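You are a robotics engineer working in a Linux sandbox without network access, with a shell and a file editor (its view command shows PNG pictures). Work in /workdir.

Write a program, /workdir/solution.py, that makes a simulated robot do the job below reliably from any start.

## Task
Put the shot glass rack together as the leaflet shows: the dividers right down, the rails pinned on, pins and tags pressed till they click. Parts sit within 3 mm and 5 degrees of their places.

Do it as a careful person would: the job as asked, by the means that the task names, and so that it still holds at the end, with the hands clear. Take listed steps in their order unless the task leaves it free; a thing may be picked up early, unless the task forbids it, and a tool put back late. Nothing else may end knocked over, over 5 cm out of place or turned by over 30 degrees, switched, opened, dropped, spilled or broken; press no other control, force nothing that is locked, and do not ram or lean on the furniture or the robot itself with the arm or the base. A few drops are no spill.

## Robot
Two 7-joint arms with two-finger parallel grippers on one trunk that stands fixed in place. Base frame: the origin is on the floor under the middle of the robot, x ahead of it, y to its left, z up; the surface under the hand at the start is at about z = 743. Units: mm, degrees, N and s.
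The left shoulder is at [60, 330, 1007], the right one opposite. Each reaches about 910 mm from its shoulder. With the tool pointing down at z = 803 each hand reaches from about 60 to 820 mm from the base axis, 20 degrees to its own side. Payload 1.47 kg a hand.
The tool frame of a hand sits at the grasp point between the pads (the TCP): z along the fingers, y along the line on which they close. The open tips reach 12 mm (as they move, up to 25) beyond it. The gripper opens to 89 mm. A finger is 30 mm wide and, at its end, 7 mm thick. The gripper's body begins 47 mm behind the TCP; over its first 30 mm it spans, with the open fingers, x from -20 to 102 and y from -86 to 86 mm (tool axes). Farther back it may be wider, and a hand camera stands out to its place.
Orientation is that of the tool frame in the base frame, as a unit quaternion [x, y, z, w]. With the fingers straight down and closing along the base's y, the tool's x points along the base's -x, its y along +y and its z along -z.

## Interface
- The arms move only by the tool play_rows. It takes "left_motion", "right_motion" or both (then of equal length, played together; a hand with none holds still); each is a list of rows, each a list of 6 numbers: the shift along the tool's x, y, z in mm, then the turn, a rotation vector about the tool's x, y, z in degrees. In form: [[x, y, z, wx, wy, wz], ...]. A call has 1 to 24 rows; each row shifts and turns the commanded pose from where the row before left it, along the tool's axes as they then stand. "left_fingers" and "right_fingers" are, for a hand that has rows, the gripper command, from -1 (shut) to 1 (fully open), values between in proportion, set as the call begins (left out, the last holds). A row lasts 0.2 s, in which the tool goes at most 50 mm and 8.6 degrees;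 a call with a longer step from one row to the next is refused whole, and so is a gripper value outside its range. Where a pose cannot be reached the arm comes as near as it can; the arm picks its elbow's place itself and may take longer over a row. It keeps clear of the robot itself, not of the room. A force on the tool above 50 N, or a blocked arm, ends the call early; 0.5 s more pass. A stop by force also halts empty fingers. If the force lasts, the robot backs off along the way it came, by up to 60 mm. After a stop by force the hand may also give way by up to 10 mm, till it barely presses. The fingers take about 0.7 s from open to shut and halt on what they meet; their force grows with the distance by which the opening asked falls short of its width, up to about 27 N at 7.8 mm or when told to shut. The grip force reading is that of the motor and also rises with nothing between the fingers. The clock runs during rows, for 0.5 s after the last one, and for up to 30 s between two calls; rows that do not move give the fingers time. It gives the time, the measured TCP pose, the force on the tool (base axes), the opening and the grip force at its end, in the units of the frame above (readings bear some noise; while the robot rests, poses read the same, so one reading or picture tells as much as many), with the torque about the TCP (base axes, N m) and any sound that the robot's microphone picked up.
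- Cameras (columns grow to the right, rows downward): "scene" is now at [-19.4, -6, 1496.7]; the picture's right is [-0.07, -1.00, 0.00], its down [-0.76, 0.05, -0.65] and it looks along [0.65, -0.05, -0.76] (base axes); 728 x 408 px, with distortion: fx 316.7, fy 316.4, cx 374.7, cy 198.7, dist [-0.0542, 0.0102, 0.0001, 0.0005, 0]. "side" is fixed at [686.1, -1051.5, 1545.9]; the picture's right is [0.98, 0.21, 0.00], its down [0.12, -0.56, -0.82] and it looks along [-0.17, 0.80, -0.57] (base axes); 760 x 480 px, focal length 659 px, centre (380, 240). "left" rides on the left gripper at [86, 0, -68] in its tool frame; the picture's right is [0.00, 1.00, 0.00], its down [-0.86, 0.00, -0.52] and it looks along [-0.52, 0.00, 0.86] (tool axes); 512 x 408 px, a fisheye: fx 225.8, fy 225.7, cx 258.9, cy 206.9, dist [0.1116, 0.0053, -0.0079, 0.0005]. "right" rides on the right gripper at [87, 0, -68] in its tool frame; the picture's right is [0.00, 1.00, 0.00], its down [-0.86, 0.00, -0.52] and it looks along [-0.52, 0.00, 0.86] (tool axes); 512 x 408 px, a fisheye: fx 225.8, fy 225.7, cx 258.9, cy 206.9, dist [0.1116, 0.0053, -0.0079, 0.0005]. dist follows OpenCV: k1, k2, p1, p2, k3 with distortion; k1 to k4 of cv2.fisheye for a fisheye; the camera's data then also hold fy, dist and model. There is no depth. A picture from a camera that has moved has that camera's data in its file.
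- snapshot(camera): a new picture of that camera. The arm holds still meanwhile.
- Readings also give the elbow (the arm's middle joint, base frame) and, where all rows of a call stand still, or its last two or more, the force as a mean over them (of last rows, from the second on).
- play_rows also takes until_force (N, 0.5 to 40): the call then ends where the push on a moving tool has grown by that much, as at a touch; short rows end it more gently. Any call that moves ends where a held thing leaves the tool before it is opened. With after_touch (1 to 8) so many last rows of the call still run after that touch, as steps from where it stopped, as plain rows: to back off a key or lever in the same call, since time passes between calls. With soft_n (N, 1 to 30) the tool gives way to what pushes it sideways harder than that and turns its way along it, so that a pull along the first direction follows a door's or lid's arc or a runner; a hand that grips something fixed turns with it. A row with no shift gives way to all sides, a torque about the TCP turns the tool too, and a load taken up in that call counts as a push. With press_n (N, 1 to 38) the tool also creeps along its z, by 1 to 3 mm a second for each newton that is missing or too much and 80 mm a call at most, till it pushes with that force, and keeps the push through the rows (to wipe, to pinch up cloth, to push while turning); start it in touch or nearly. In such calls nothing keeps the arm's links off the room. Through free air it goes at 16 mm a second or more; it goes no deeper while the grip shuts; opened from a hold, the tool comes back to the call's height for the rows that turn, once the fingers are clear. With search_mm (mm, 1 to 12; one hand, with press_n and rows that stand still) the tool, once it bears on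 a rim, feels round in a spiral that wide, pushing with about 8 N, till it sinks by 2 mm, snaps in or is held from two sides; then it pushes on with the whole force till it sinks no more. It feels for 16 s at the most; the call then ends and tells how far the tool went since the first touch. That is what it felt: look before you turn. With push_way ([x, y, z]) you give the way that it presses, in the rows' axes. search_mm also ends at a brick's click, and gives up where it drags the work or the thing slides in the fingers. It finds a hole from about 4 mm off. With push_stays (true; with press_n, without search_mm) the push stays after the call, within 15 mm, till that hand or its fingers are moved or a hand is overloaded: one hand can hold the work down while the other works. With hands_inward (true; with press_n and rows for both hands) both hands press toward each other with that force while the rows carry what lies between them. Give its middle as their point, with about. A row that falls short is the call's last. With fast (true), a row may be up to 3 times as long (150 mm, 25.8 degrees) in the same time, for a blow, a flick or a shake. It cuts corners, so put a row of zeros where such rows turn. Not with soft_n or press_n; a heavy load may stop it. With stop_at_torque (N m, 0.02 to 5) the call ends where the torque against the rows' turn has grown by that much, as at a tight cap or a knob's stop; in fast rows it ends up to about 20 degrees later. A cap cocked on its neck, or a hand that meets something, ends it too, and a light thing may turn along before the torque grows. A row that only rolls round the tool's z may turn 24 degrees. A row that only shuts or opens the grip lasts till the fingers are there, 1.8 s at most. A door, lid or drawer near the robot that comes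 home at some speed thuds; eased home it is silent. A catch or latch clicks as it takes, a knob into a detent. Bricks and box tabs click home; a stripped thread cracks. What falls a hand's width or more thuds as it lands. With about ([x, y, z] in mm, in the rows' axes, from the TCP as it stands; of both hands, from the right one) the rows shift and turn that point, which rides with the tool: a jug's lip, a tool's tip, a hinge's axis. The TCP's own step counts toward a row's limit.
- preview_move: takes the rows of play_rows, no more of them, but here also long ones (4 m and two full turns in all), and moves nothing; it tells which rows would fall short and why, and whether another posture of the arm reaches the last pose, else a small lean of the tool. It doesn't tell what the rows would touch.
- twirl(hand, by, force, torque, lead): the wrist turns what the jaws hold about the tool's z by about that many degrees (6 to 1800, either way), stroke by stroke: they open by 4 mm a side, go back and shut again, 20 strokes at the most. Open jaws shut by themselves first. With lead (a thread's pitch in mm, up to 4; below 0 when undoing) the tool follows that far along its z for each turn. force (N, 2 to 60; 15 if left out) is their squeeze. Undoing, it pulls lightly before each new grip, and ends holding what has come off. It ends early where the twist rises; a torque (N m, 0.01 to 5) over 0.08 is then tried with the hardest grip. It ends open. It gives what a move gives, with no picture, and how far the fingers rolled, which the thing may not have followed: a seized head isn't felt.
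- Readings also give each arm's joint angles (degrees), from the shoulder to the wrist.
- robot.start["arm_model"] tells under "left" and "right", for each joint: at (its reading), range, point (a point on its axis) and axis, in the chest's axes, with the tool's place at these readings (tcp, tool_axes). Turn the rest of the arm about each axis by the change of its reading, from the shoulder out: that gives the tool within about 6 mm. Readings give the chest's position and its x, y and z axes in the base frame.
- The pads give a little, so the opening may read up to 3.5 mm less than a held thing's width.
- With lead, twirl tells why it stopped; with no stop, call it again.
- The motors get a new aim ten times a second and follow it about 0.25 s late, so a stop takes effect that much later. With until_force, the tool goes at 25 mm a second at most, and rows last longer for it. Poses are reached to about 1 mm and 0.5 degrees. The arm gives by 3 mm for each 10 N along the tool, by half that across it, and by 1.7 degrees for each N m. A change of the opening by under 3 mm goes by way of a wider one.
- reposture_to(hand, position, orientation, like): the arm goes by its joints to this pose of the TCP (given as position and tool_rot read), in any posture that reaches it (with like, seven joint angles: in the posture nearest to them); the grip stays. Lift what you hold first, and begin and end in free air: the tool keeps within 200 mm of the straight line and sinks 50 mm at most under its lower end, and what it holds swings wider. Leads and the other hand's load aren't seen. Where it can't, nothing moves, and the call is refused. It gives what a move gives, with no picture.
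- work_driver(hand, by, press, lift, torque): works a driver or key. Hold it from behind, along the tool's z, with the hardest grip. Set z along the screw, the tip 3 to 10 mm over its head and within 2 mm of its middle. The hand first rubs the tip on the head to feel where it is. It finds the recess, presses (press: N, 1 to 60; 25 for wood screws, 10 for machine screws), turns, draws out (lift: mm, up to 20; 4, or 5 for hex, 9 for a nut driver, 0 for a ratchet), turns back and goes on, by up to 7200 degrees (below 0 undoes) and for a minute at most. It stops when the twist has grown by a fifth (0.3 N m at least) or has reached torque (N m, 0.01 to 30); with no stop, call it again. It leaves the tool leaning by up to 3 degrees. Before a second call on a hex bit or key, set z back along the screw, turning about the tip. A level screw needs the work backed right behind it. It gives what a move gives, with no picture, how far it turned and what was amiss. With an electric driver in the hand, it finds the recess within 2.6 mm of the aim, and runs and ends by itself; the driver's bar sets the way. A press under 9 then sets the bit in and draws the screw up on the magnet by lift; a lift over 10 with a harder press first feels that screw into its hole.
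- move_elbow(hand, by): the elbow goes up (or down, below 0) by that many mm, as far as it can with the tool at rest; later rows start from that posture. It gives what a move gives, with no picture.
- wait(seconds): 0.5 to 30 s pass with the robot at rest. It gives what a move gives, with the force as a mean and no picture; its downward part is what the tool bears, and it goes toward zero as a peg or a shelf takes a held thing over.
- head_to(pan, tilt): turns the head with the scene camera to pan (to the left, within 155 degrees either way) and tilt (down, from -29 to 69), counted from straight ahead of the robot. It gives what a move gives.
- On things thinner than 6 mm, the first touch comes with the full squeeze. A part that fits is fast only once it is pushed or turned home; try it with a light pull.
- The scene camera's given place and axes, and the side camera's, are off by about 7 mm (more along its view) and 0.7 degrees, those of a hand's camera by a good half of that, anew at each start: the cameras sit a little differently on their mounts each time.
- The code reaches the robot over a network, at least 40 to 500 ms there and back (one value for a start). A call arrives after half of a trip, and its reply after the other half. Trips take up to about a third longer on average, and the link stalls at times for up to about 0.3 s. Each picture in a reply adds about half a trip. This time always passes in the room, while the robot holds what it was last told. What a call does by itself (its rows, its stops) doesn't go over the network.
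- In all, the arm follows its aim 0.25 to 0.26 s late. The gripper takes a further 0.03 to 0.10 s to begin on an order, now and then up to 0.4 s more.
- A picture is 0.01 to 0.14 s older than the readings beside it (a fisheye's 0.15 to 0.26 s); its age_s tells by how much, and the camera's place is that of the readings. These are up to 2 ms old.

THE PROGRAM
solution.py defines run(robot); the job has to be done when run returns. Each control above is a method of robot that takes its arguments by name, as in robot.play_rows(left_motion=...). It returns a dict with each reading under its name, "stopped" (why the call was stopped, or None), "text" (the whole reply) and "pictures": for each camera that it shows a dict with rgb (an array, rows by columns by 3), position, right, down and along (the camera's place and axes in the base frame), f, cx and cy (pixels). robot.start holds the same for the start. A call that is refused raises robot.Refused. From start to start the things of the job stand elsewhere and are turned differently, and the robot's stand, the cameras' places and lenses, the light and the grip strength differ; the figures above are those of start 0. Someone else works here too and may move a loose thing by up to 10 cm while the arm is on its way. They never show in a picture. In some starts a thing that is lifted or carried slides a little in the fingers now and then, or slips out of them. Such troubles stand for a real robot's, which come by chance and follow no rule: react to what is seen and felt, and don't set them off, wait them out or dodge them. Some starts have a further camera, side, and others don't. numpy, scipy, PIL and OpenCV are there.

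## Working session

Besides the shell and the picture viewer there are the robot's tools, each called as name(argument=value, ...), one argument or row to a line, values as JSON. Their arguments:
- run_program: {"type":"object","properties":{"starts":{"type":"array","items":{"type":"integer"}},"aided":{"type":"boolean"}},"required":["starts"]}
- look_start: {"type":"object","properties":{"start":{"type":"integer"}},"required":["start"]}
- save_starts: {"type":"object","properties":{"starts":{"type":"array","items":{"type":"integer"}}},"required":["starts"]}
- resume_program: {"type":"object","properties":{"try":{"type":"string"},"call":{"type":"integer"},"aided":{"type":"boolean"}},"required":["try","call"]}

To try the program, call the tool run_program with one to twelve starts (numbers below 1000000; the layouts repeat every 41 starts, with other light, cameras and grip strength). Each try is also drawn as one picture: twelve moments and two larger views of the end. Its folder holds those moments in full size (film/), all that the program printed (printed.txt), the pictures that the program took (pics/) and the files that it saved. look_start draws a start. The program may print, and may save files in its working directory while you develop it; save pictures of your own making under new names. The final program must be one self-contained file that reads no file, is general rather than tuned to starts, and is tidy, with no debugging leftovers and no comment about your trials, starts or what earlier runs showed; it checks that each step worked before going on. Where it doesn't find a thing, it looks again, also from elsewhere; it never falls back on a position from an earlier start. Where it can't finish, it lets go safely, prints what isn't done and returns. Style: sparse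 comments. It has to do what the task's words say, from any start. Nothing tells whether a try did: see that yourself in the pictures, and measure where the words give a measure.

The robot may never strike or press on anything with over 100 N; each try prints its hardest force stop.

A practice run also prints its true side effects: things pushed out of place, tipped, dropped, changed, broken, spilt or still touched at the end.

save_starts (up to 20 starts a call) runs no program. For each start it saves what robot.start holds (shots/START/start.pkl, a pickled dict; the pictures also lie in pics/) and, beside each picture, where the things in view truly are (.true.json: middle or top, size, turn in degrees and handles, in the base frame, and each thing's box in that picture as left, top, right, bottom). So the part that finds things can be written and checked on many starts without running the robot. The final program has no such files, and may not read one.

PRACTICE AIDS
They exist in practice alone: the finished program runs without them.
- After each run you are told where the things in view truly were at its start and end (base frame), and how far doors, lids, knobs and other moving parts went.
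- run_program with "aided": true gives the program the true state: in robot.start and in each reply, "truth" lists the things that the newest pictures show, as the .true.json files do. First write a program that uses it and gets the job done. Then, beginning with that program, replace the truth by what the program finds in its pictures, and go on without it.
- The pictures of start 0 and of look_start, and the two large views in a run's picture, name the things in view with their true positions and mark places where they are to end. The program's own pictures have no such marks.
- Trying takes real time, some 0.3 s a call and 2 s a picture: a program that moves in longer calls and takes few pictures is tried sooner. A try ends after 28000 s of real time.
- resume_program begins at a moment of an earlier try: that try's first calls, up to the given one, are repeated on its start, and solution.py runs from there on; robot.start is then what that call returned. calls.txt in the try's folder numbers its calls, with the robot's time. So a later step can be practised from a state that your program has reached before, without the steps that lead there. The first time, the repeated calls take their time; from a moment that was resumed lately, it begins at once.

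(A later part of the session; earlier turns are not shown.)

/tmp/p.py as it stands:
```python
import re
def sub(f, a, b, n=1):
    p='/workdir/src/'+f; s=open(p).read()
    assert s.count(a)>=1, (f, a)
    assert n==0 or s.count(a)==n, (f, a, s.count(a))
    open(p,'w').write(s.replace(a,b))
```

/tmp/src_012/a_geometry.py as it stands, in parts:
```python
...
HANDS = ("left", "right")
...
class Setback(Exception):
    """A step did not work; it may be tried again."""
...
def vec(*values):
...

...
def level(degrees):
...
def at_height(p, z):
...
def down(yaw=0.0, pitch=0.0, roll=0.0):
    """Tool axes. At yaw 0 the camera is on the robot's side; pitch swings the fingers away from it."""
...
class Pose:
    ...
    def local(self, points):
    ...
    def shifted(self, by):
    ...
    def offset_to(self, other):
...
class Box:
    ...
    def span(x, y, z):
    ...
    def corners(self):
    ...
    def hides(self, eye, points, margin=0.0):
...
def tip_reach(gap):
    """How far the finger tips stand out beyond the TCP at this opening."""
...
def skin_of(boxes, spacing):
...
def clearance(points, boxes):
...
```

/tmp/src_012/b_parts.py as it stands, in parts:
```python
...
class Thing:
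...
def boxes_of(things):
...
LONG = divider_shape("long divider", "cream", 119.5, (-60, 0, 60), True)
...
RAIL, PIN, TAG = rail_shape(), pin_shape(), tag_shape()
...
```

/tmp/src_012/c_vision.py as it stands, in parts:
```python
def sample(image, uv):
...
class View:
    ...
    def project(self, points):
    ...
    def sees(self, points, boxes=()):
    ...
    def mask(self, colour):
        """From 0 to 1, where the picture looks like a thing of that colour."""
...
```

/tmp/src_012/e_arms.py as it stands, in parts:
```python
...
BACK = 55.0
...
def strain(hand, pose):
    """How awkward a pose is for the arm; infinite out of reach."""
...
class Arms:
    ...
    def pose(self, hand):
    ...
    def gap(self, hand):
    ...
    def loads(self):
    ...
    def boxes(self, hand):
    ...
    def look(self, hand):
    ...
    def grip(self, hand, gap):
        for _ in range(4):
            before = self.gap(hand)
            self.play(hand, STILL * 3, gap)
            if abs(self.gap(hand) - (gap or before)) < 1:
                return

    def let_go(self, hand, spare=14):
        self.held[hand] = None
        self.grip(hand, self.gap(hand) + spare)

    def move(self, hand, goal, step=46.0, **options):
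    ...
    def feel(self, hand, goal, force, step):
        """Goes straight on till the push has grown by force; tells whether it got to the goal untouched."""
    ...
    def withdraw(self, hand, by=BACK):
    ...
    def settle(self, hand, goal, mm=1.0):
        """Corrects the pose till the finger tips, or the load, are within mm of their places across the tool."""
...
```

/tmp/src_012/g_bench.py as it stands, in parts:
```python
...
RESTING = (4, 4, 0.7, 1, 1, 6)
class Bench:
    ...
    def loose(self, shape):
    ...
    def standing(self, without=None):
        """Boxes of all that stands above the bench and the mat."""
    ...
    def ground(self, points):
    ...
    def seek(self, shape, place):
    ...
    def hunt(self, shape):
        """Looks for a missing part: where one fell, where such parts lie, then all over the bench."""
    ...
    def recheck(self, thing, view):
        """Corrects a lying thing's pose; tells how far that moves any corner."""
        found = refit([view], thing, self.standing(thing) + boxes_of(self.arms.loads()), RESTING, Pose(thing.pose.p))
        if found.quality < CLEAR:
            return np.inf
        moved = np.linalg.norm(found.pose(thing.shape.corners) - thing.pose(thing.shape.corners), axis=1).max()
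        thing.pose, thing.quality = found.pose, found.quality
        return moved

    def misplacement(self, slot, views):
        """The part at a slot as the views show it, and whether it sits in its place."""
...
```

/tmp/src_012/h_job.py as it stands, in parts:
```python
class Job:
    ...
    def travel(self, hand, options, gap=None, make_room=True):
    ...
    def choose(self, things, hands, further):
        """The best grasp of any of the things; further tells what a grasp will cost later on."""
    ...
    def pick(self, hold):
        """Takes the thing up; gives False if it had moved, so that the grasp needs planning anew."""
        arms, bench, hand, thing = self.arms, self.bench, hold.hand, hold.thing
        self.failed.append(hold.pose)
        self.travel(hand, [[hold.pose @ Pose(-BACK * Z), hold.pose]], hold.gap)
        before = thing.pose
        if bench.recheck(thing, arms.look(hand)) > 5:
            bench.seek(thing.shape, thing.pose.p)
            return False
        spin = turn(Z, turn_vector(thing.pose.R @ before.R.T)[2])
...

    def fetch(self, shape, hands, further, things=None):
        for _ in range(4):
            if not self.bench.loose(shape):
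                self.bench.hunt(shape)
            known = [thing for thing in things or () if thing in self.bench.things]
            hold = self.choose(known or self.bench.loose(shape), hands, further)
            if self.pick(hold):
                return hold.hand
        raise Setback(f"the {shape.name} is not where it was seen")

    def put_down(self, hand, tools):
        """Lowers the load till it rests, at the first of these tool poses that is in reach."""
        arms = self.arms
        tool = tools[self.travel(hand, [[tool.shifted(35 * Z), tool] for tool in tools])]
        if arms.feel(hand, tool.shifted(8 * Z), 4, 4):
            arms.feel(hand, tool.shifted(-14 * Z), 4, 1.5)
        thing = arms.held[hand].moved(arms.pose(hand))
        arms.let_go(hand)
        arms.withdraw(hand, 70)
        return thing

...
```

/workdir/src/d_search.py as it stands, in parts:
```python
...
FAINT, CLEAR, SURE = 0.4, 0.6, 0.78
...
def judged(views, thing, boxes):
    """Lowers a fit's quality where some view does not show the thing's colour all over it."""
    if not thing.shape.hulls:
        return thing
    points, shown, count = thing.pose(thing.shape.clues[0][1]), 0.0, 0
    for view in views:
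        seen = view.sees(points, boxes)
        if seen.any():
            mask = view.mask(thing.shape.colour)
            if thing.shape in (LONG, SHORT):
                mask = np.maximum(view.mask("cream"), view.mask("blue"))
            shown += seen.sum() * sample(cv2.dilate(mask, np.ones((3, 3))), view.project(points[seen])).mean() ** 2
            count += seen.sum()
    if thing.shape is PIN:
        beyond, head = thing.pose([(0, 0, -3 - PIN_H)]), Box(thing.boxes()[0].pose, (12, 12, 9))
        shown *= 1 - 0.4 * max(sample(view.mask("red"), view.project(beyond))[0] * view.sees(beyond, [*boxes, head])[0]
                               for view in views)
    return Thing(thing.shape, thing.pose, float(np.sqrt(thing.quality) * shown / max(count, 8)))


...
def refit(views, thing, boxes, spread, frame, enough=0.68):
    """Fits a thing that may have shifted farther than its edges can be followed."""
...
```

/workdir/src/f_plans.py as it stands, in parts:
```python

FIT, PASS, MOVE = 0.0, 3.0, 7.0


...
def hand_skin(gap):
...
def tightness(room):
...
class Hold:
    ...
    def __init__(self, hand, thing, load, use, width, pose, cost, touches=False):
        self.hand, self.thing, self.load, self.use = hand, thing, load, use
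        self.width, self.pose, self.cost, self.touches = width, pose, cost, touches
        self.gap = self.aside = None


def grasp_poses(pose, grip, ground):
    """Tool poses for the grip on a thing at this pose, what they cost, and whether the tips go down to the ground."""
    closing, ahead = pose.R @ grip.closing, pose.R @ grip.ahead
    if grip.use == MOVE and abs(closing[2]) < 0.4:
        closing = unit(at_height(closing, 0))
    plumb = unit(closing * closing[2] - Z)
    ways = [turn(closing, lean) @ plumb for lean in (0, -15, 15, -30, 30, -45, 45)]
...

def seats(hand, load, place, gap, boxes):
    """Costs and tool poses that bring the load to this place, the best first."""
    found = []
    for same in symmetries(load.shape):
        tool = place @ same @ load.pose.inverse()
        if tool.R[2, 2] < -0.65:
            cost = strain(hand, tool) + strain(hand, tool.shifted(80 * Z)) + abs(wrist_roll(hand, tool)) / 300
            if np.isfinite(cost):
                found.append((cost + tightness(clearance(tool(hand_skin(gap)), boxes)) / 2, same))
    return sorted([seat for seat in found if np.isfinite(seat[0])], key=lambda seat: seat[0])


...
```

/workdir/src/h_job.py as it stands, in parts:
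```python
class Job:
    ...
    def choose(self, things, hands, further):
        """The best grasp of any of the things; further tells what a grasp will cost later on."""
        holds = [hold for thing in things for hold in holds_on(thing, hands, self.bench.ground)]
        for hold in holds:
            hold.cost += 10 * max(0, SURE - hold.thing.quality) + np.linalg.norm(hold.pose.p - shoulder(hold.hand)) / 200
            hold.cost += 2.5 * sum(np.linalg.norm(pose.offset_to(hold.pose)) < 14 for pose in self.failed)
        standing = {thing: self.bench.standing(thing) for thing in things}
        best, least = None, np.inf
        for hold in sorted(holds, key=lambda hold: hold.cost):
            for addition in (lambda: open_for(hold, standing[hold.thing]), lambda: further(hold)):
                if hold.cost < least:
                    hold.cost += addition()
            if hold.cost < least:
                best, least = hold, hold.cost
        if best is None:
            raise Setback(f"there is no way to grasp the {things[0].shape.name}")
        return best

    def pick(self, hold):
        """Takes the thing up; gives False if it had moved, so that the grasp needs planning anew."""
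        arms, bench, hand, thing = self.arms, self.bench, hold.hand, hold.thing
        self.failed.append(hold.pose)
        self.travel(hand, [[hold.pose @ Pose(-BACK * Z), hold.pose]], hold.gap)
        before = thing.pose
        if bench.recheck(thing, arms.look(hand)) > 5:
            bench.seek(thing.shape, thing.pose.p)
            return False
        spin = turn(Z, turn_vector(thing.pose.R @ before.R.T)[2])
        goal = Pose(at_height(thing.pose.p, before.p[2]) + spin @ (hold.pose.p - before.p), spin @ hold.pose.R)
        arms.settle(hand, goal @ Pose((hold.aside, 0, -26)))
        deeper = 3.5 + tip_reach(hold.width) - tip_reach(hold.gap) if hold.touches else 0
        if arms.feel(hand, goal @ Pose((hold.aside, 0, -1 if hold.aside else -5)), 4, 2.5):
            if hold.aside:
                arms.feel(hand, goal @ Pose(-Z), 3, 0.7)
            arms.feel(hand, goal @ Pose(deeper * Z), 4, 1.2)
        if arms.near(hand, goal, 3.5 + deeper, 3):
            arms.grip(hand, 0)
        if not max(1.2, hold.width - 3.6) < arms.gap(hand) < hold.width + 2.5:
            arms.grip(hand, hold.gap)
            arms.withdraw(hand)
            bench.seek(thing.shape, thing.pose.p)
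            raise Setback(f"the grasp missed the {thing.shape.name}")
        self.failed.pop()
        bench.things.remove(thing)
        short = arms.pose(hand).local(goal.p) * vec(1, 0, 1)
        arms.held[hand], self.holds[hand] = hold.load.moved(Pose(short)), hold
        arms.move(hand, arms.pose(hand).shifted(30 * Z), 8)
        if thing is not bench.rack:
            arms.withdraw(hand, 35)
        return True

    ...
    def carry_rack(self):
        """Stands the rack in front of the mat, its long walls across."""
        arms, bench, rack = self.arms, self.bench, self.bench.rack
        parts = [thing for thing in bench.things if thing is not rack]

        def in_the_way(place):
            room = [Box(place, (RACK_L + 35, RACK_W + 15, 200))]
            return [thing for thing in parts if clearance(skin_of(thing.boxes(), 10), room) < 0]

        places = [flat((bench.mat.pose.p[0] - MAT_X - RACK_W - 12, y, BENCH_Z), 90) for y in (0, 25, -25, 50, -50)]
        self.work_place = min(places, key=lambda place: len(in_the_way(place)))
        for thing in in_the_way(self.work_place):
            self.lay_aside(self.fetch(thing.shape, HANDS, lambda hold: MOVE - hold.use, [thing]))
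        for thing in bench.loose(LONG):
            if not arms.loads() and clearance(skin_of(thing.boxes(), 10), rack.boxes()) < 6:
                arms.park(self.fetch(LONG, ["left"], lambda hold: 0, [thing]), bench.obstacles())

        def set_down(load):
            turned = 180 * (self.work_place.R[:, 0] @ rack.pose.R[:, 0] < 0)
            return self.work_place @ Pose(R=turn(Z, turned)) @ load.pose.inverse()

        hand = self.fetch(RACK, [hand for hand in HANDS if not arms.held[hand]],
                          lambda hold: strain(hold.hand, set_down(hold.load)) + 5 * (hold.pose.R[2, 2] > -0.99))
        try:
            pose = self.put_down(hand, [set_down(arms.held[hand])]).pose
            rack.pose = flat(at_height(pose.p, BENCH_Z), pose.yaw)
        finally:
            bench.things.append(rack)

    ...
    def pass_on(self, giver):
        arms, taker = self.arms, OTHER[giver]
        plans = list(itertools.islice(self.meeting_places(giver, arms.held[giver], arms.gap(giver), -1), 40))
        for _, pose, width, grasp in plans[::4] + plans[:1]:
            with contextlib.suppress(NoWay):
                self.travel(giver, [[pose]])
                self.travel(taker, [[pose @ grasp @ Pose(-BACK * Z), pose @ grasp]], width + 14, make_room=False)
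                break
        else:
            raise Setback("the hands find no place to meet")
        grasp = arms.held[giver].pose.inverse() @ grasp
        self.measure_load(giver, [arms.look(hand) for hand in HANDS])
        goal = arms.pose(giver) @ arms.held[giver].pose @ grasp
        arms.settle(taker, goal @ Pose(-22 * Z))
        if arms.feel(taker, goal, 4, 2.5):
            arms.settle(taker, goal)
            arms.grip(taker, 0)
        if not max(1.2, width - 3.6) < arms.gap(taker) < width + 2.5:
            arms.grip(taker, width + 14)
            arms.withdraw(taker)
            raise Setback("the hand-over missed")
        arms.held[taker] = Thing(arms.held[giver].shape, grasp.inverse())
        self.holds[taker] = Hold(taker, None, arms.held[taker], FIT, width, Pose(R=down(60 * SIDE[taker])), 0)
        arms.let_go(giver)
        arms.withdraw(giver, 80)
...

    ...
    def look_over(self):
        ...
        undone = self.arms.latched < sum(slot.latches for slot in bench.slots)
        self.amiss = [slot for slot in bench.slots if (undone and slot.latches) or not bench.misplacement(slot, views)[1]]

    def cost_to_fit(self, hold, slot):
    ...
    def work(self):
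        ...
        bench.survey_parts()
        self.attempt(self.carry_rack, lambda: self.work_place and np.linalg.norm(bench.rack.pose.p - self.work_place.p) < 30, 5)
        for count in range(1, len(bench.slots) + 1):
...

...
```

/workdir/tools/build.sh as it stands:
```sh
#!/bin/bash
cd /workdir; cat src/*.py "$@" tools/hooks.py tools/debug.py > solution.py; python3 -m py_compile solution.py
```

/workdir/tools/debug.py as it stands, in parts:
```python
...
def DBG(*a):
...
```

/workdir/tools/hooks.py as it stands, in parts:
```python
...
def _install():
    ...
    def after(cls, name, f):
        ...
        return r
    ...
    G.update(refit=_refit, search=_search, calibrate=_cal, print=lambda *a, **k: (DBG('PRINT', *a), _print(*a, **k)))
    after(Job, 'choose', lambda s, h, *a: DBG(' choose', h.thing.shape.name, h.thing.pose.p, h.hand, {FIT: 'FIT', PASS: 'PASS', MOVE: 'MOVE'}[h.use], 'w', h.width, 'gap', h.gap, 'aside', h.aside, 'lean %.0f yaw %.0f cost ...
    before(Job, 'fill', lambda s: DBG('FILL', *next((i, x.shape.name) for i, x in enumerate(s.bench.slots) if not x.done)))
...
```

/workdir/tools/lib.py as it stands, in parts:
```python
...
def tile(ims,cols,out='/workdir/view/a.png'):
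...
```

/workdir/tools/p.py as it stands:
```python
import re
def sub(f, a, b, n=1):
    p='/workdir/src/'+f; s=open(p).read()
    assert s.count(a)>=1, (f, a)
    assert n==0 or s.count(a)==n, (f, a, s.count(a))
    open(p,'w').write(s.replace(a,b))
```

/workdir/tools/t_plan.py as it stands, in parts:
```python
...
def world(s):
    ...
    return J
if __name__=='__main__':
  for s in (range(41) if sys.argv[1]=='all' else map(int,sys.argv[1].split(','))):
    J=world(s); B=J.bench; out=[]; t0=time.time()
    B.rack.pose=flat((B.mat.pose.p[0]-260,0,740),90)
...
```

View /workdir/view/a.png

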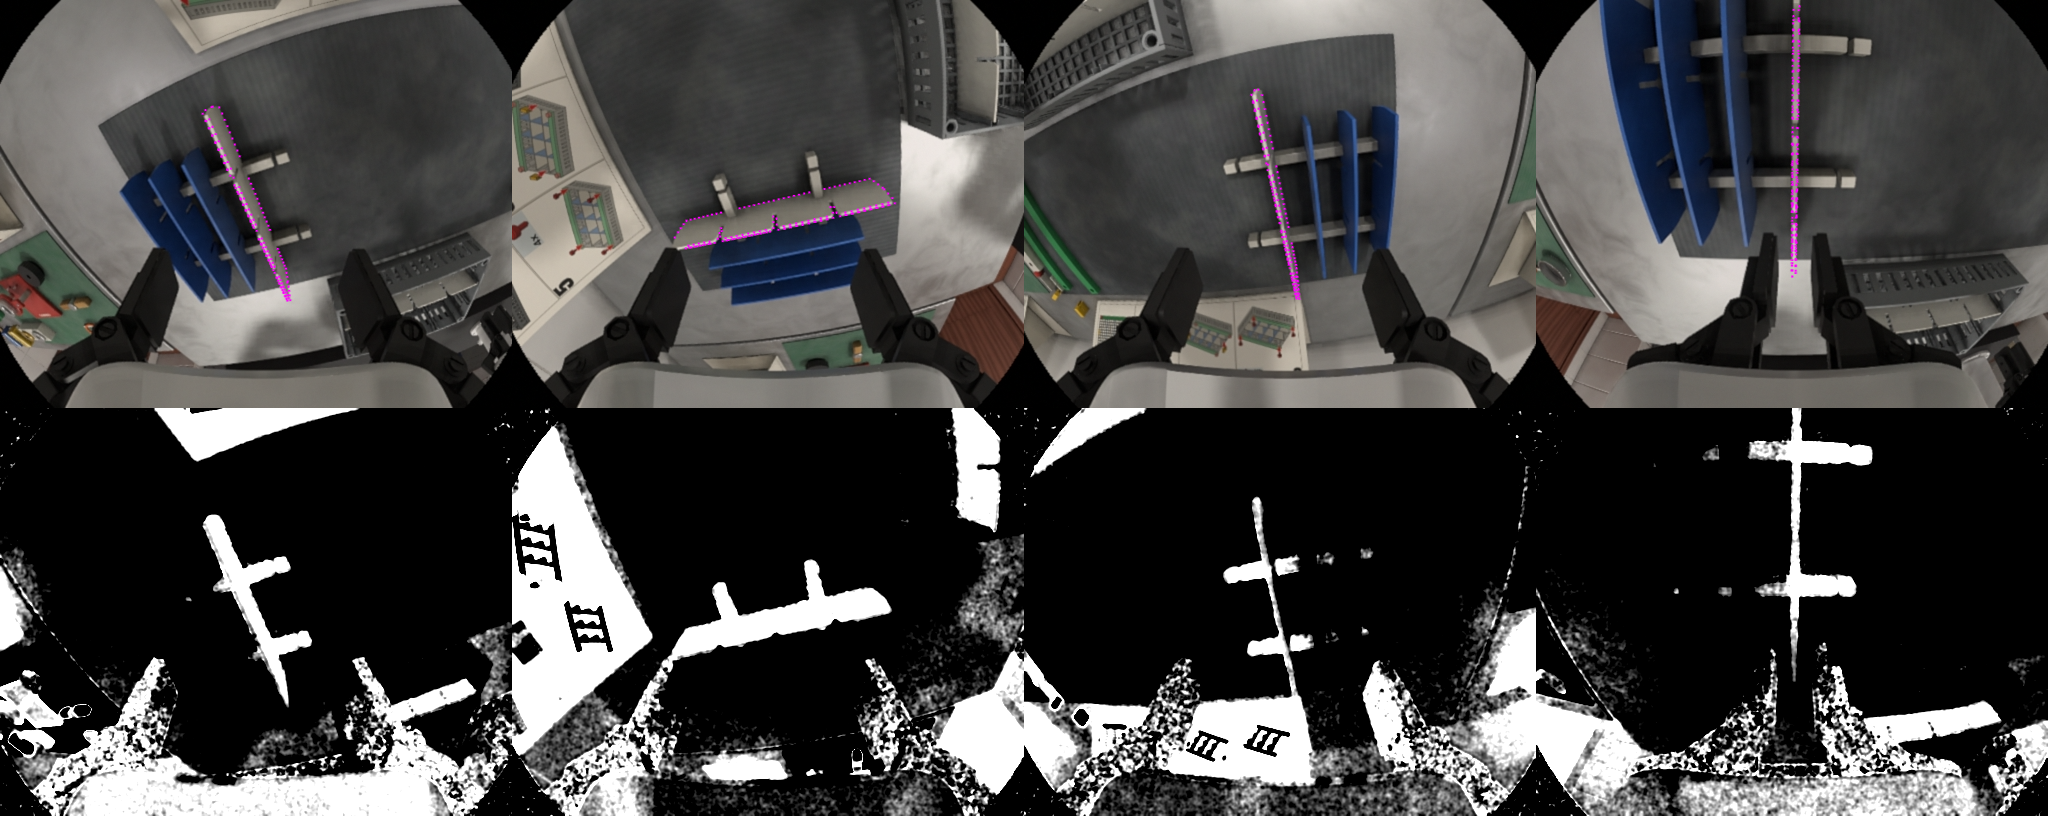

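```bash
cd /workdir && python3 - <<'E'
exec(open('/workdir/tools/p.py').read())
sub('d_search.py','''        shown *= 1 - 0.4 * max(sample(view.mask("red"), view.project(beyond))[0] * view.sees(beyond, [*boxes, head])[0]
                               for view in views)
    return Thing(thing.shape, thing.pose, float(np.sqrt(thing.quality) * shown / max(count, 8)))
''','''        clear_of_head = [view for view in views if not head.hides(view.pose.p, 2 * beyond - view.pose.p)[0]]
        shown *= 1 - 0.4 * max([0] + [sample(view.mask("red"), view.project(beyond))[0] * view.sees(beyond, boxes)[0]
                                      for view in clear_of_head])
    quality = np.sqrt(thing.quality) * shown / max(count, 8)
    # Cream is a weak colour, and turns grey beside blue.
    return Thing(thing.shape, thing.pose, float(quality ** 0.75 if thing.shape is LONG else quality))
''')
sub('g_bench.py','''        """Corrects a lying thing's pose; tells how far that moves any corner."""
        found = refit([view], thing, self.standing(thing) + boxes_of(self.arms.loads()), RESTING, Pose(thing.pose.p))
        if found.quality < CLEAR:
            return np.inf
        moved = np.linalg.norm(found.pose(thing.shape.corners) - thing.pose(thing.shape.corners), axis=1).max()
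        thing.pose, thing.quality = found.pose, found.quality
        return moved
''','''        """Tells whether a lying thing is still about where it was seen, and if so corrects its pose."""
        found = refit([view], thing, self.standing(thing) + boxes_of(self.arms.loads()), RESTING, Pose(thing.pose.p))
        moved = np.linalg.norm(found.pose(thing.shape.corners) - thing.pose(thing.shape.corners), axis=1).max()
        if found.quality < CLEAR or moved > 5:
            return False
        thing.pose, thing.quality = found.pose, found.quality
        return True
''')
sub('h_job.py','''            hold.cost += 2.5 * sum(np.linalg.norm(pose.offset_to(hold.pose)) < 14 for pose in self.failed)
''','''            hold.cost += sum(hold.likeness(other) for other in self.failed)
''')
sub('f_plans.py','''        self.gap = self.aside = None

''','''        self.gap = self.aside = None

    def likeness(self, other):
        """What it costs to resemble a grasp that has failed."""
        near = np.linalg.norm(self.pose.p - other.pose.p)
        alike = near < 25 and self.width == other.width and abs(self.pose.R[:, 1] @ other.pose.R[:, 1]) > 0.95
        return alike * (2 + 2.5 * (near < 9))

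''')
sub('h_job.py','''        if best is None:
            raise Setback(f"there is no way to grasp the {things[0].shape.name}")
''','''        if best is None:
            unsure = min(things, key=lambda thing: thing.quality)
            self.bench.seek(unsure.shape, unsure.pose.p)
            raise Setback(f"there is no way to grasp the {unsure.shape.name}")
''')
sub('h_job.py','''    def pick(self, hold):
''','''    def pick(self, hold, sure):
''')
sub('h_job.py','''        self.failed.append(hold.pose)
''','''        self.failed.append(hold)
''')
sub('h_job.py','''        if bench.recheck(thing, arms.look(hand)) > 5:
            bench.seek''','''        if not bench.recheck(thing, arms.look(hand)) and not sure:
            self.failed.pop()
            bench.seek''')
sub('h_job.py','''        if not max(1.2, hold.width - 3.6) < arms.gap(hand) < hold.width + 2.5:
            arms.grip(hand, hold.gap)
''','''        grasped = arms.pose(hand)
        if not (arms.has(hand, hold.width) and arms.lifts(hand)):
            arms.grip(hand, hold.gap)
''')
sub('h_job.py','''        short = arms.pose(hand).local(goal.p) * vec(1, 0, 1)
''','''        short = grasped.local(goal.p) * vec(1, 0, 1)
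''')
sub('h_job.py','''        arms.move(hand, arms.pose(hand).shifted(30 * Z), 8)
''','''        arms.move(hand, grasped.shifted(32 * Z), 8)
''')
sub('h_job.py','''        if not max(1.2, width - 3.6) < arms.gap(taker) < width + 2.5:
''','''        if not arms.has(taker, width):
''')
sub('e_arms.py','''    def let_go(''','''    def has(self, hand, width):
        return max(1.2, width - 3.6) < self.gap(hand) < width + 2.5

    def lifts(self, hand):
        """Lifts a little; tells whether what is in the fingers comes along."""
        start = self.pose(hand)
        if self.move(hand, start.shifted(10 * Z), 5) and self.reading[hand + "_ft_force"][2] > -14:
            return self.gap(hand) > 1.2
        self.move(hand, start, 5)
        return False

    def let_go(''')
sub('h_job.py','''        for _ in range(4):
            if not self.bench.loose(shape):
                self.bench.hunt(shape)
            known = [thing for thing in things or () if thing in self.bench.things]
            hold = self.choose(known or self.bench.loose(shape), hands, further)
            if self.pick(hold):
                return hold.hand
''','''        doubted = []
        for _ in range(4):
            if not self.bench.loose(shape):
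                self.bench.hunt(shape)
            known = [thing for thing in things or () if thing in self.bench.things]
            hold = self.choose(known or self.bench.loose(shape), hands, further)
            if self.pick(hold, any(np.linalg.norm(hold.thing.pose.p - place) < 3 for place in doubted)):
                return hold.hand
            doubted.append(hold.thing.pose.p)
''')
sub('h_job.py','''            if not arms.loads() and clearance(skin_of(thing.boxes(), 10), rack.boxes()) < 6:
''','''            leans_on_rack = clearance(skin_of(thing.boxes(), 10), rack.boxes()) < 6
            if leans_on_rack and not arms.loads() and len(self.failed) < 3:
''')
sub('h_job.py','''< 30, 5)''','''< 30, 9)''')
sub('h_job.py','''        self.amiss = [slot for slot in bench.slots if (undone and slot.latches) or not bench.misplacement(slot, views)[1]]
''','''        # The short dividers hide the long ones, and can only be down if those are.
        self.amiss = [slot for slot in bench.slots if slot.shape is not LONG
                      and ((undone and slot.latches) or not bench.misplacement(slot, views)[1])]
''')
E
sed -i 's/after(Job, .pick., lambda s, r, h:/after(Job, "pick", lambda s, r, h, sure:/' tools/hooks.py
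sed -i 's/    J=world(s); B=J.bench; out=\[\]; t0=time.time()/    J=world(s); B=J.bench; B.seek=lambda *a:0; out=[]; t0=time.time()/' tools/t_plan.py
(python3 tools/t_plan.py $(seq -s, 0 2 40) 11 > /tmp/plan_a.txt &
python3 tools/t_plan.py $(seq -s, 1 2 39) 11 > /tmp/plan_b.txt; wait); sort -n /tmp/plan_a.txt /tmp/plan_b.txt | cut -c1-330
```

```text
0 9s pin@686,-273 r MOVE w37 g53 a0 lean0 c15.0
1 16s pin@507,-192 r MOVE w37 g53 a0 lean0 c11.6 | pin@648,-195 r MOVE w37 g53 a0 lean0 c13.6
2 10s 
3 10s pin@482,-294 r MOVE w18 g34 a0 lean0 c9.4
4 10s pin@550,-394 r MOVE w37 g53 a0 lean0 c11.9 | FAIL pin [array([ 689., -376.,  752.])]
5 9s pin@528,-209 r MOVE w37 g53 a0 lean0 c10.7 | tag@841,-328 r MOVE w30 g46 a0 lean30 c13.9 | tag@843,-238 r MOVE w25 g41 a0 lean30 c16.1
6 10s 
7 19s pin@577,-190 r MOVE w37 g53 a0 lean0 c12.3
8 11s pin@519,-291 r MOVE w37 g53 a0 lean0 c11.9 | pin@602,-288 r MOVE w37 g53 a3 lean0 c12.8 | pin@558,-234 r MOVE w8 g24 a0 lean0 c14.9
9 14s pin@661,-303 r MOVE w18 g34 a0 lean0 c10.5
10 8s pin@579,-298 r MOVE w37 g53 a0 lean0 c11.4
11 11s pin@550,-393 r MOVE w37 g53 a0 lean0 c12.4
12 22s tag@908,-169 r MOVE w30 g46 a0 lean45 c17.8
13 8s pin@753,-357 r MOVE w18 g34 a0 lean0 c11.6 | pin@579,-341 r MOVE w37 g53 a3 lean0 c12.0
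14 11s tag@858,-134 r FIT w30 g46 a0 lean45 c11.1
15 10s rail@672,-284 r FIT w19 g24 a0 lean0 c12.7 | pin@594,-366 r PASS w8 g18 a0 lean0 c11.4 | pin@561,-345 r MOVE w37 g53 a0 lean0 c11.4 | pin@758,-356 r MOVE w37 g53 a0 lean0 c12.9
16 12s pin@673,-289 r MOVE w18 g34 a0 lean0 c14.1
17 9s tag@805,-359 r MOVE w30 g46 a0 lean15 c17.0
18 15s pin@572,-139 r MOVE w37 g47 a3 lean0 c14.0
19 9s pin@687,-245 r MOVE w37 g53 a0 lean0 c12.6
20 9s FAIL pin [array([437., -73., 747.])]
21 12s 
22 8s pin@604,-300 r MOVE w18 g34 a0 lean0 c10.0 | pin@685,-289 r MOVE w37 g53 a0 lean0 c16.9 | tag@792,-207 r MOVE w30 g46 a0 lean45 c15.2
23 14s pin@434,-142 r MOVE w37 g53 a3 lean0 c12.5
24 8s pin@491,-232 r MOVE w18 g34 a0 lean0 c10.0
25 8s 
26 11s 
27 12s 
28 12s 
29 9s 
30 12s 
31 20s pin@513,-192 r MOVE w37 g53 a-3 lean0 c12.6
32 12s pin@728,-296 r PASS w8 g13 a-3 lean0 c13.7
33 7s pin@647,-391 r MOVE w37 g53 a0 lean0 c12.4
34 12s pin@666,-291 r MOVE w37 g53 a0 lean0 c13.5
35 54s pin@751,-278 r MOVE w18 g34 a-3 lean15 c14.1 | tag@826,-221 r FIT w10 g15 a3 lean45 c11.6
36 15s 
37 10s 
38 9s pin@585,-357 r MOVE w18 g34 a0 lean0 c9.9
39 9s 
40 7s pin@611,-302 r MOVE w18 g34 a0 lean0 c10.0
```

```bash
cd /workdir && ls runs | grep "start4$\|start32$\|start35$\|start22$"; python3 - <<'E'
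exec(open('tools/t_plan.py').read().split("if __name__")[0])
ims=[]
for s,p in ((4,(689,-376)),(22,(685,-289)),(0,(686,-273)),(32,(728,-296)),(35,(751,-278)),(15,(672,-284)),(17,(805,-359)),(8,(558,-234))):
    J=world(s); B=J.bench
    im=np.full((400,400,3),255,np.uint8)
    def P(q): return np.c_[200-(q[:,1]-p[1])*2.5,200-(q[:,0]-p[0])*2.5].astype(np.int32)
    for b in B.mat.boxes():
        cv2.polylines(im,[cv2.convexHull(P(b.corners()))],True,(0,0,0),1)
    for t in B.things:
        col={'red':(0,0,255),'yellow':(0,200,255),'green':(0,160,0)}.get(t.shape.colour,(128,128,128))
        for b in t.boxes(): cv2.polylines(im,[cv2.convexHull(P(b.corners()))],True,col,2)
    cv2.putText(im,str(s),(5,20),0,.7,(0,0,0),2)
    ims.append(np.pad(im,((2,2),(2,2),(0,0))))
tile(ims,4)
E
```

```text
008_start22
011_start22
012_start35
```

View /workdir/view/a.png

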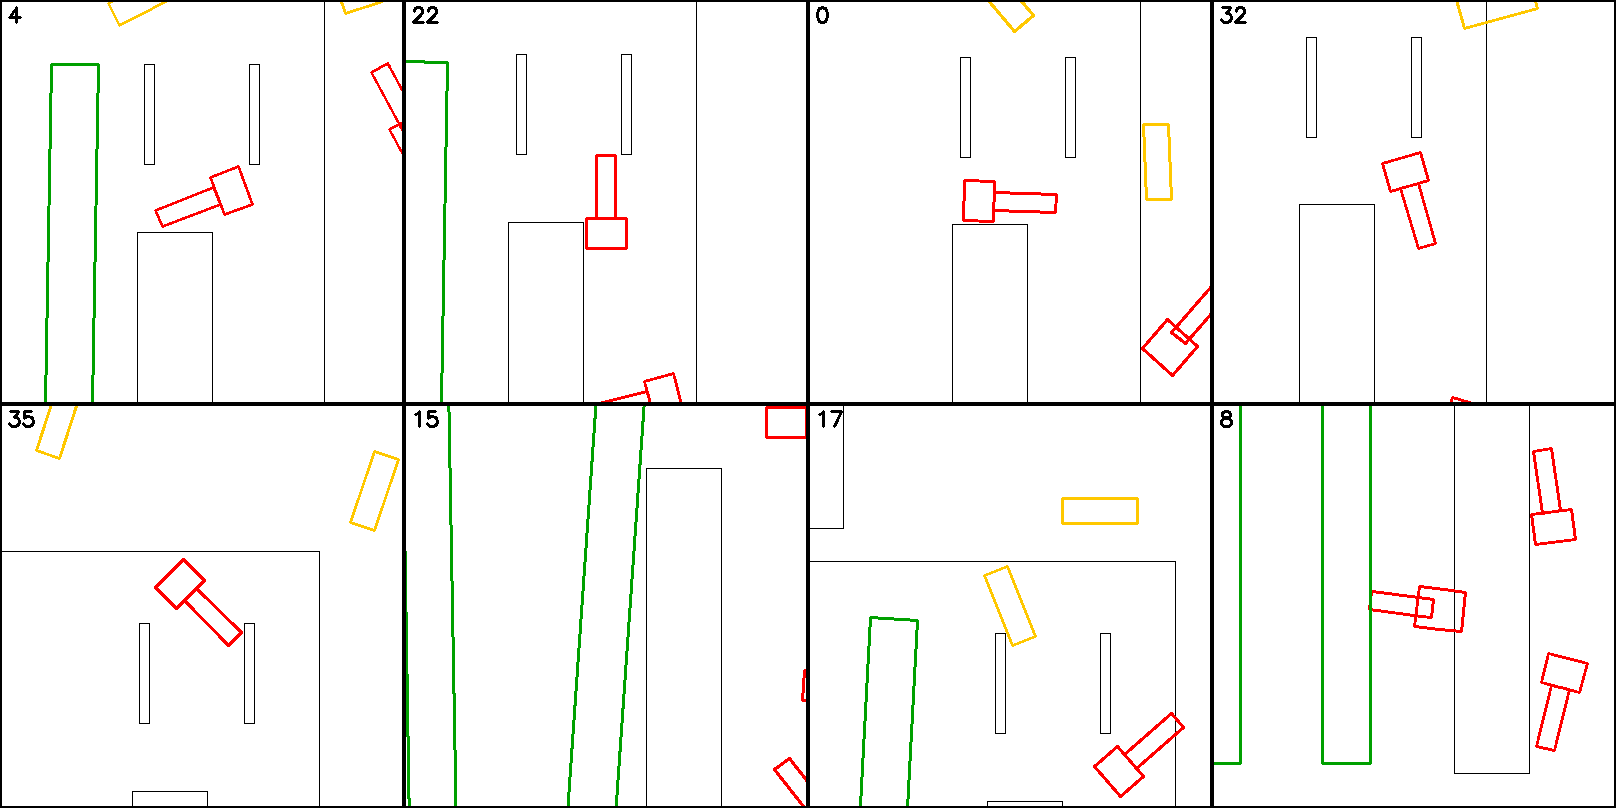

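```bash
cd /workdir && python3 - <<'E'
exec(open('/workdir/tools/p.py').read())
sub('f_plans.py','''FIT, PASS, MOVE = 0.0, 3.0, 7.0
''','''FIT, PASS, MOVE, HOPELESS = 0.0, 3.0, 7.0, 19.0
''')
sub('f_plans.py','''def seats(hand''','''def shoves(thing, hands, boxes, ground):
    """Straight pushes with shut fingers that bring a hemmed-in part into the open: cost, hand, first and last pose."""
    middle, skin = thing.pose.p, skin_of(thing.boxes(), 4)
    handles = thing.pose([(-100, 0, 0), (100, 0, 0)] if thing.shape is RAIL else [(0, 0, 0)])
    fingers = hand_skin(0)[hand_skin(0)[:, 2] > -25]
    for way, length in itertools.product(range(0, 360, 15), (35, 55, 75)):
        ahead, across = level(way), level(way + 90)
        path = np.linspace(0, length, length // 7)[:, None, None] * ahead
        floor = ground(middle + np.outer((-35, 0, length + 20), ahead))
        opening = max(clearance(handle + length * ahead, boxes) for handle in handles)
        effort = tightness(clearance(skin + path, boxes) + 1) + max(0, 36 - opening) / 3 + length / 50 + floor[2] - floor[1]
        for (by, deep, wide), share in itertools.product(((90, 7.2, 15), (0, 15, 7.2)), (0, -0.4, 0.4, -0.8, 0.8)):
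            if effort > 8:
                break
            abreast = np.abs((skin - middle) @ across - share * wide) < wide + 3
            place = middle + share * wide * across + (((skin[abreast] - middle) @ ahead).min() - deep - 5) * ahead
            firsts = [Pose(at_height(place, floor.max() + 3 + tip_reach(0)), down(way + by + flip)) for flip in (0, 180)]
            cost = effort + tightness(clearance(firsts[0](fingers) + path, boxes) - 1) + abs(share) + deep / 15
            for first, hand in itertools.product(firsts, hands):
                last = first.shifted((length + 5) * ahead)
                if cost + strain(hand, first) + strain(hand, last) < 12:
                    yield cost + strain(hand, first) + strain(hand, last), hand, first, last


def seats(hand''')
sub('h_job.py','''        if best is None:
            unsure = min(things, key=lambda thing: thing.quality)
            self.bench.seek(unsure.shape, unsure.pose.p)
            raise Setback(f"there is no way to grasp the {unsure.shape.name}")
''','')
s=open('src/h_job.py').read()
a=s.index('    def fetch('); b=s.index('    def put_down')
s=s[:a]+'''    def shove(self, thing, hands):
        """Pushes a part out of a tight spot; tells whether there was a way to."""
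        arms, bench = self.arms, self.bench
        plans = list(shoves(thing, hands, bench.standing(thing), bench.ground)) if thing.shape in (RAIL, PIN, TAG) else []
        for _, hand, first, last in sorted(plans, key=lambda plan: plan[0])[:3]:
            with contextlib.suppress(NoWay):
                self.travel(hand, [[first.shifted(BACK * Z), first, last]], 0)
                arms.grip(hand, 0)
                arms.settle(hand, first.shifted(28 * Z))
                if arms.feel(hand, first, 4, 2.5):
                    arms.feel(hand, last, 6, 2.5)
                arms.withdraw(hand)
                return True
        return False

    def fetch(self, shape, hands, further, things=None):
        """Picks up one of these things, or else any of this shape; gives the hand that has it."""
        doubted = []
        for _ in range(5):
            if not self.bench.loose(shape):
                self.bench.hunt(shape)
            choice = [thing for thing in things or () if thing in self.bench.things] or self.bench.loose(shape)
            hold = self.choose(choice, hands, further)
            thing = hold.thing if hold else min(choice, key=lambda thing: thing.quality)
            sure = any(np.linalg.norm(thing.pose.p - place) < 3 for place in doubted)
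            doubted.append(thing.pose.p)
            hemmed_in = not hold or hold.cost > HOPELESS
            if not (hemmed_in and (not sure or self.shove(thing, hands))) and hold and self.pick(hold, sure):
                return hold.hand
            self.bench.seek(shape, thing.pose.p)
        raise Setback(f"the {shape.name} cannot be grasped where it was seen")

'''+s[b:]
open('src/h_job.py','w').write(s)
sub('h_job.py','''            self.failed.pop()
            bench.seek(thing.shape, thing.pose.p)
            return False
''','''            self.failed.pop()
            return False
''')
sub('h_job.py','''gives False if it had moved, so that the grasp needs planning anew."""''','''gives False if it seems to have moved, unless its place is sure."""''')
s=open('tools/hooks.py').read()
s=s.replace("after(Job, 'choose', lambda s, h, *a: DBG(","after(Job, 'shove', lambda s, r, t, h: DBG(' shoved', r))\n    after(Job, 'choose', lambda s, h, *a: DBG(' choose NONE') if not h else DBG(")
open('tools/hooks.py','w').write(s)
E
cat > tools/t_shove.py <<'E'
exec(open('tools/t_plan.py').read().split("if __name__")[0])
ims=[]
for s,p in ((4,(689,-376)),(22,(685,-289)),(0,(686,-273)),(32,(728,-296)),(35,(751,-278)),(15,(672,-284)),(17,(805,-359)),(8,(602,-288))):
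    J=world(s); B=J.bench
    th=min(B.things,key=lambda t:np.linalg.norm(t.pose.p[:2]-p))
    B.things=[t for t in B.things if t.shape in (PIN,TAG) or t is th]
    k=1.2 if th.shape is RAIL else 2
    im=np.full((400,400,3),255,np.uint8)
    def P(q): return np.c_[200-(q[:,1]-p[1])*k,200-(q[:,0]-p[0])*k].astype(np.int32)
    for b in B.mat.boxes():
        cv2.polylines(im,[cv2.convexHull(P(b.corners()))],True,(0,0,0),1)
    for t in B.things:
        col={'red':(0,0,255),'yellow':(0,200,255),'green':(0,160,0)}.get(t.shape.colour,(128,128,128))
        for b in t.boxes(): cv2.polylines(im,[cv2.convexHull(P(b.corners()))],True,col,2)
    t0=time.time(); S=sorted(shoves(th,HANDS,B.standing(th),B.ground),key=lambda x:x[0])
    print(s,len(S),'%.1fs'%(time.time()-t0),S and (round(S[0][0],1),S[0][1]))
    for q,c in zip(S[0][2:],((255,0,0),(255,180,180))) if S else ():
        cv2.polylines(im,[cv2.convexHull(P(q(Box.span((-15,15),(-7.2,7.2),(0,1)).corners())))],True,c,2)
    cv2.putText(im,str(s),(5,20),0,.7,(0,0,0),2)
    ims.append(np.pad(im,((2,2),(2,2),(0,0))))
tile(ims,4)
E
python3 tools/t_shove.py
```

```text
4 28 1.6s (np.float64(6.0), 'right')
22 29 2.2s (np.float64(4.3), 'right')
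0 12 0.8s (np.float64(9.5), 'right')
32 36 2.5s (np.float64(4.2), 'right')
35 47 3.5s (np.float64(1.1), 'right')
15 31 5.3s (np.float64(7.3), 'right')
17 0 2.9s []
8 0 3.0s []
```

View /workdir/view/a.png

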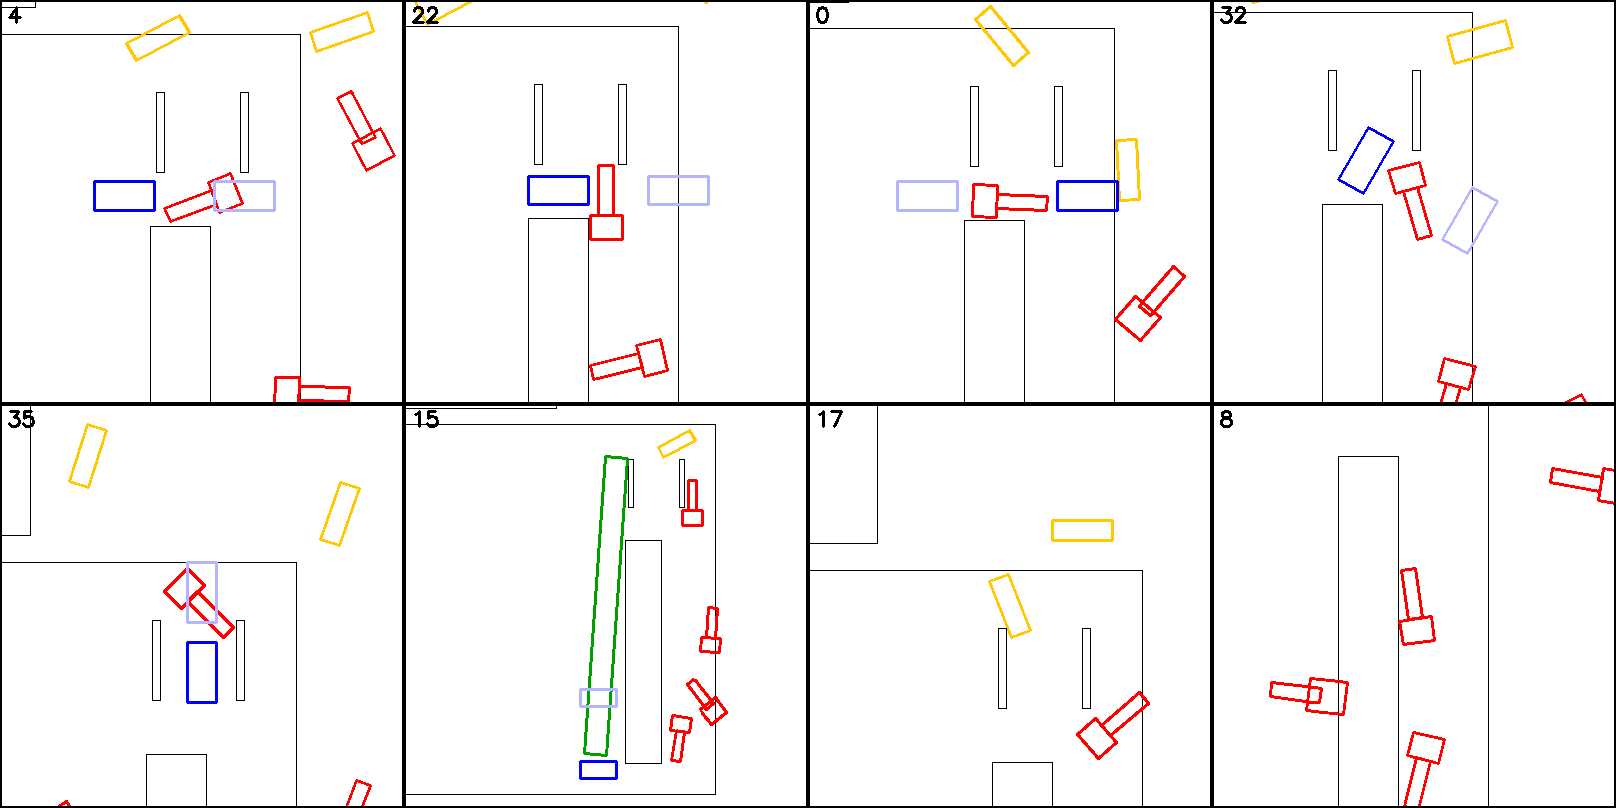

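```bash
cd /workdir && python3 - <<'E'
exec(open('/workdir/tools/p.py').read())
sub('f_plans.py','''        effort = tightness(clearance(skin + path, boxes) + 1) + max(0, 36 - opening) / 3 + length / 50 + floor[2] - floor[1]
''','''        effort = tightness(clearance(skin + path, boxes) + 1) + max(0, 36 - opening) / 3 + floor[2] - floor[1]
        effort += length / 50 * (1 + max(0, ahead[0]))
''')
E
tools/build.sh
```

```text
(no output)
```

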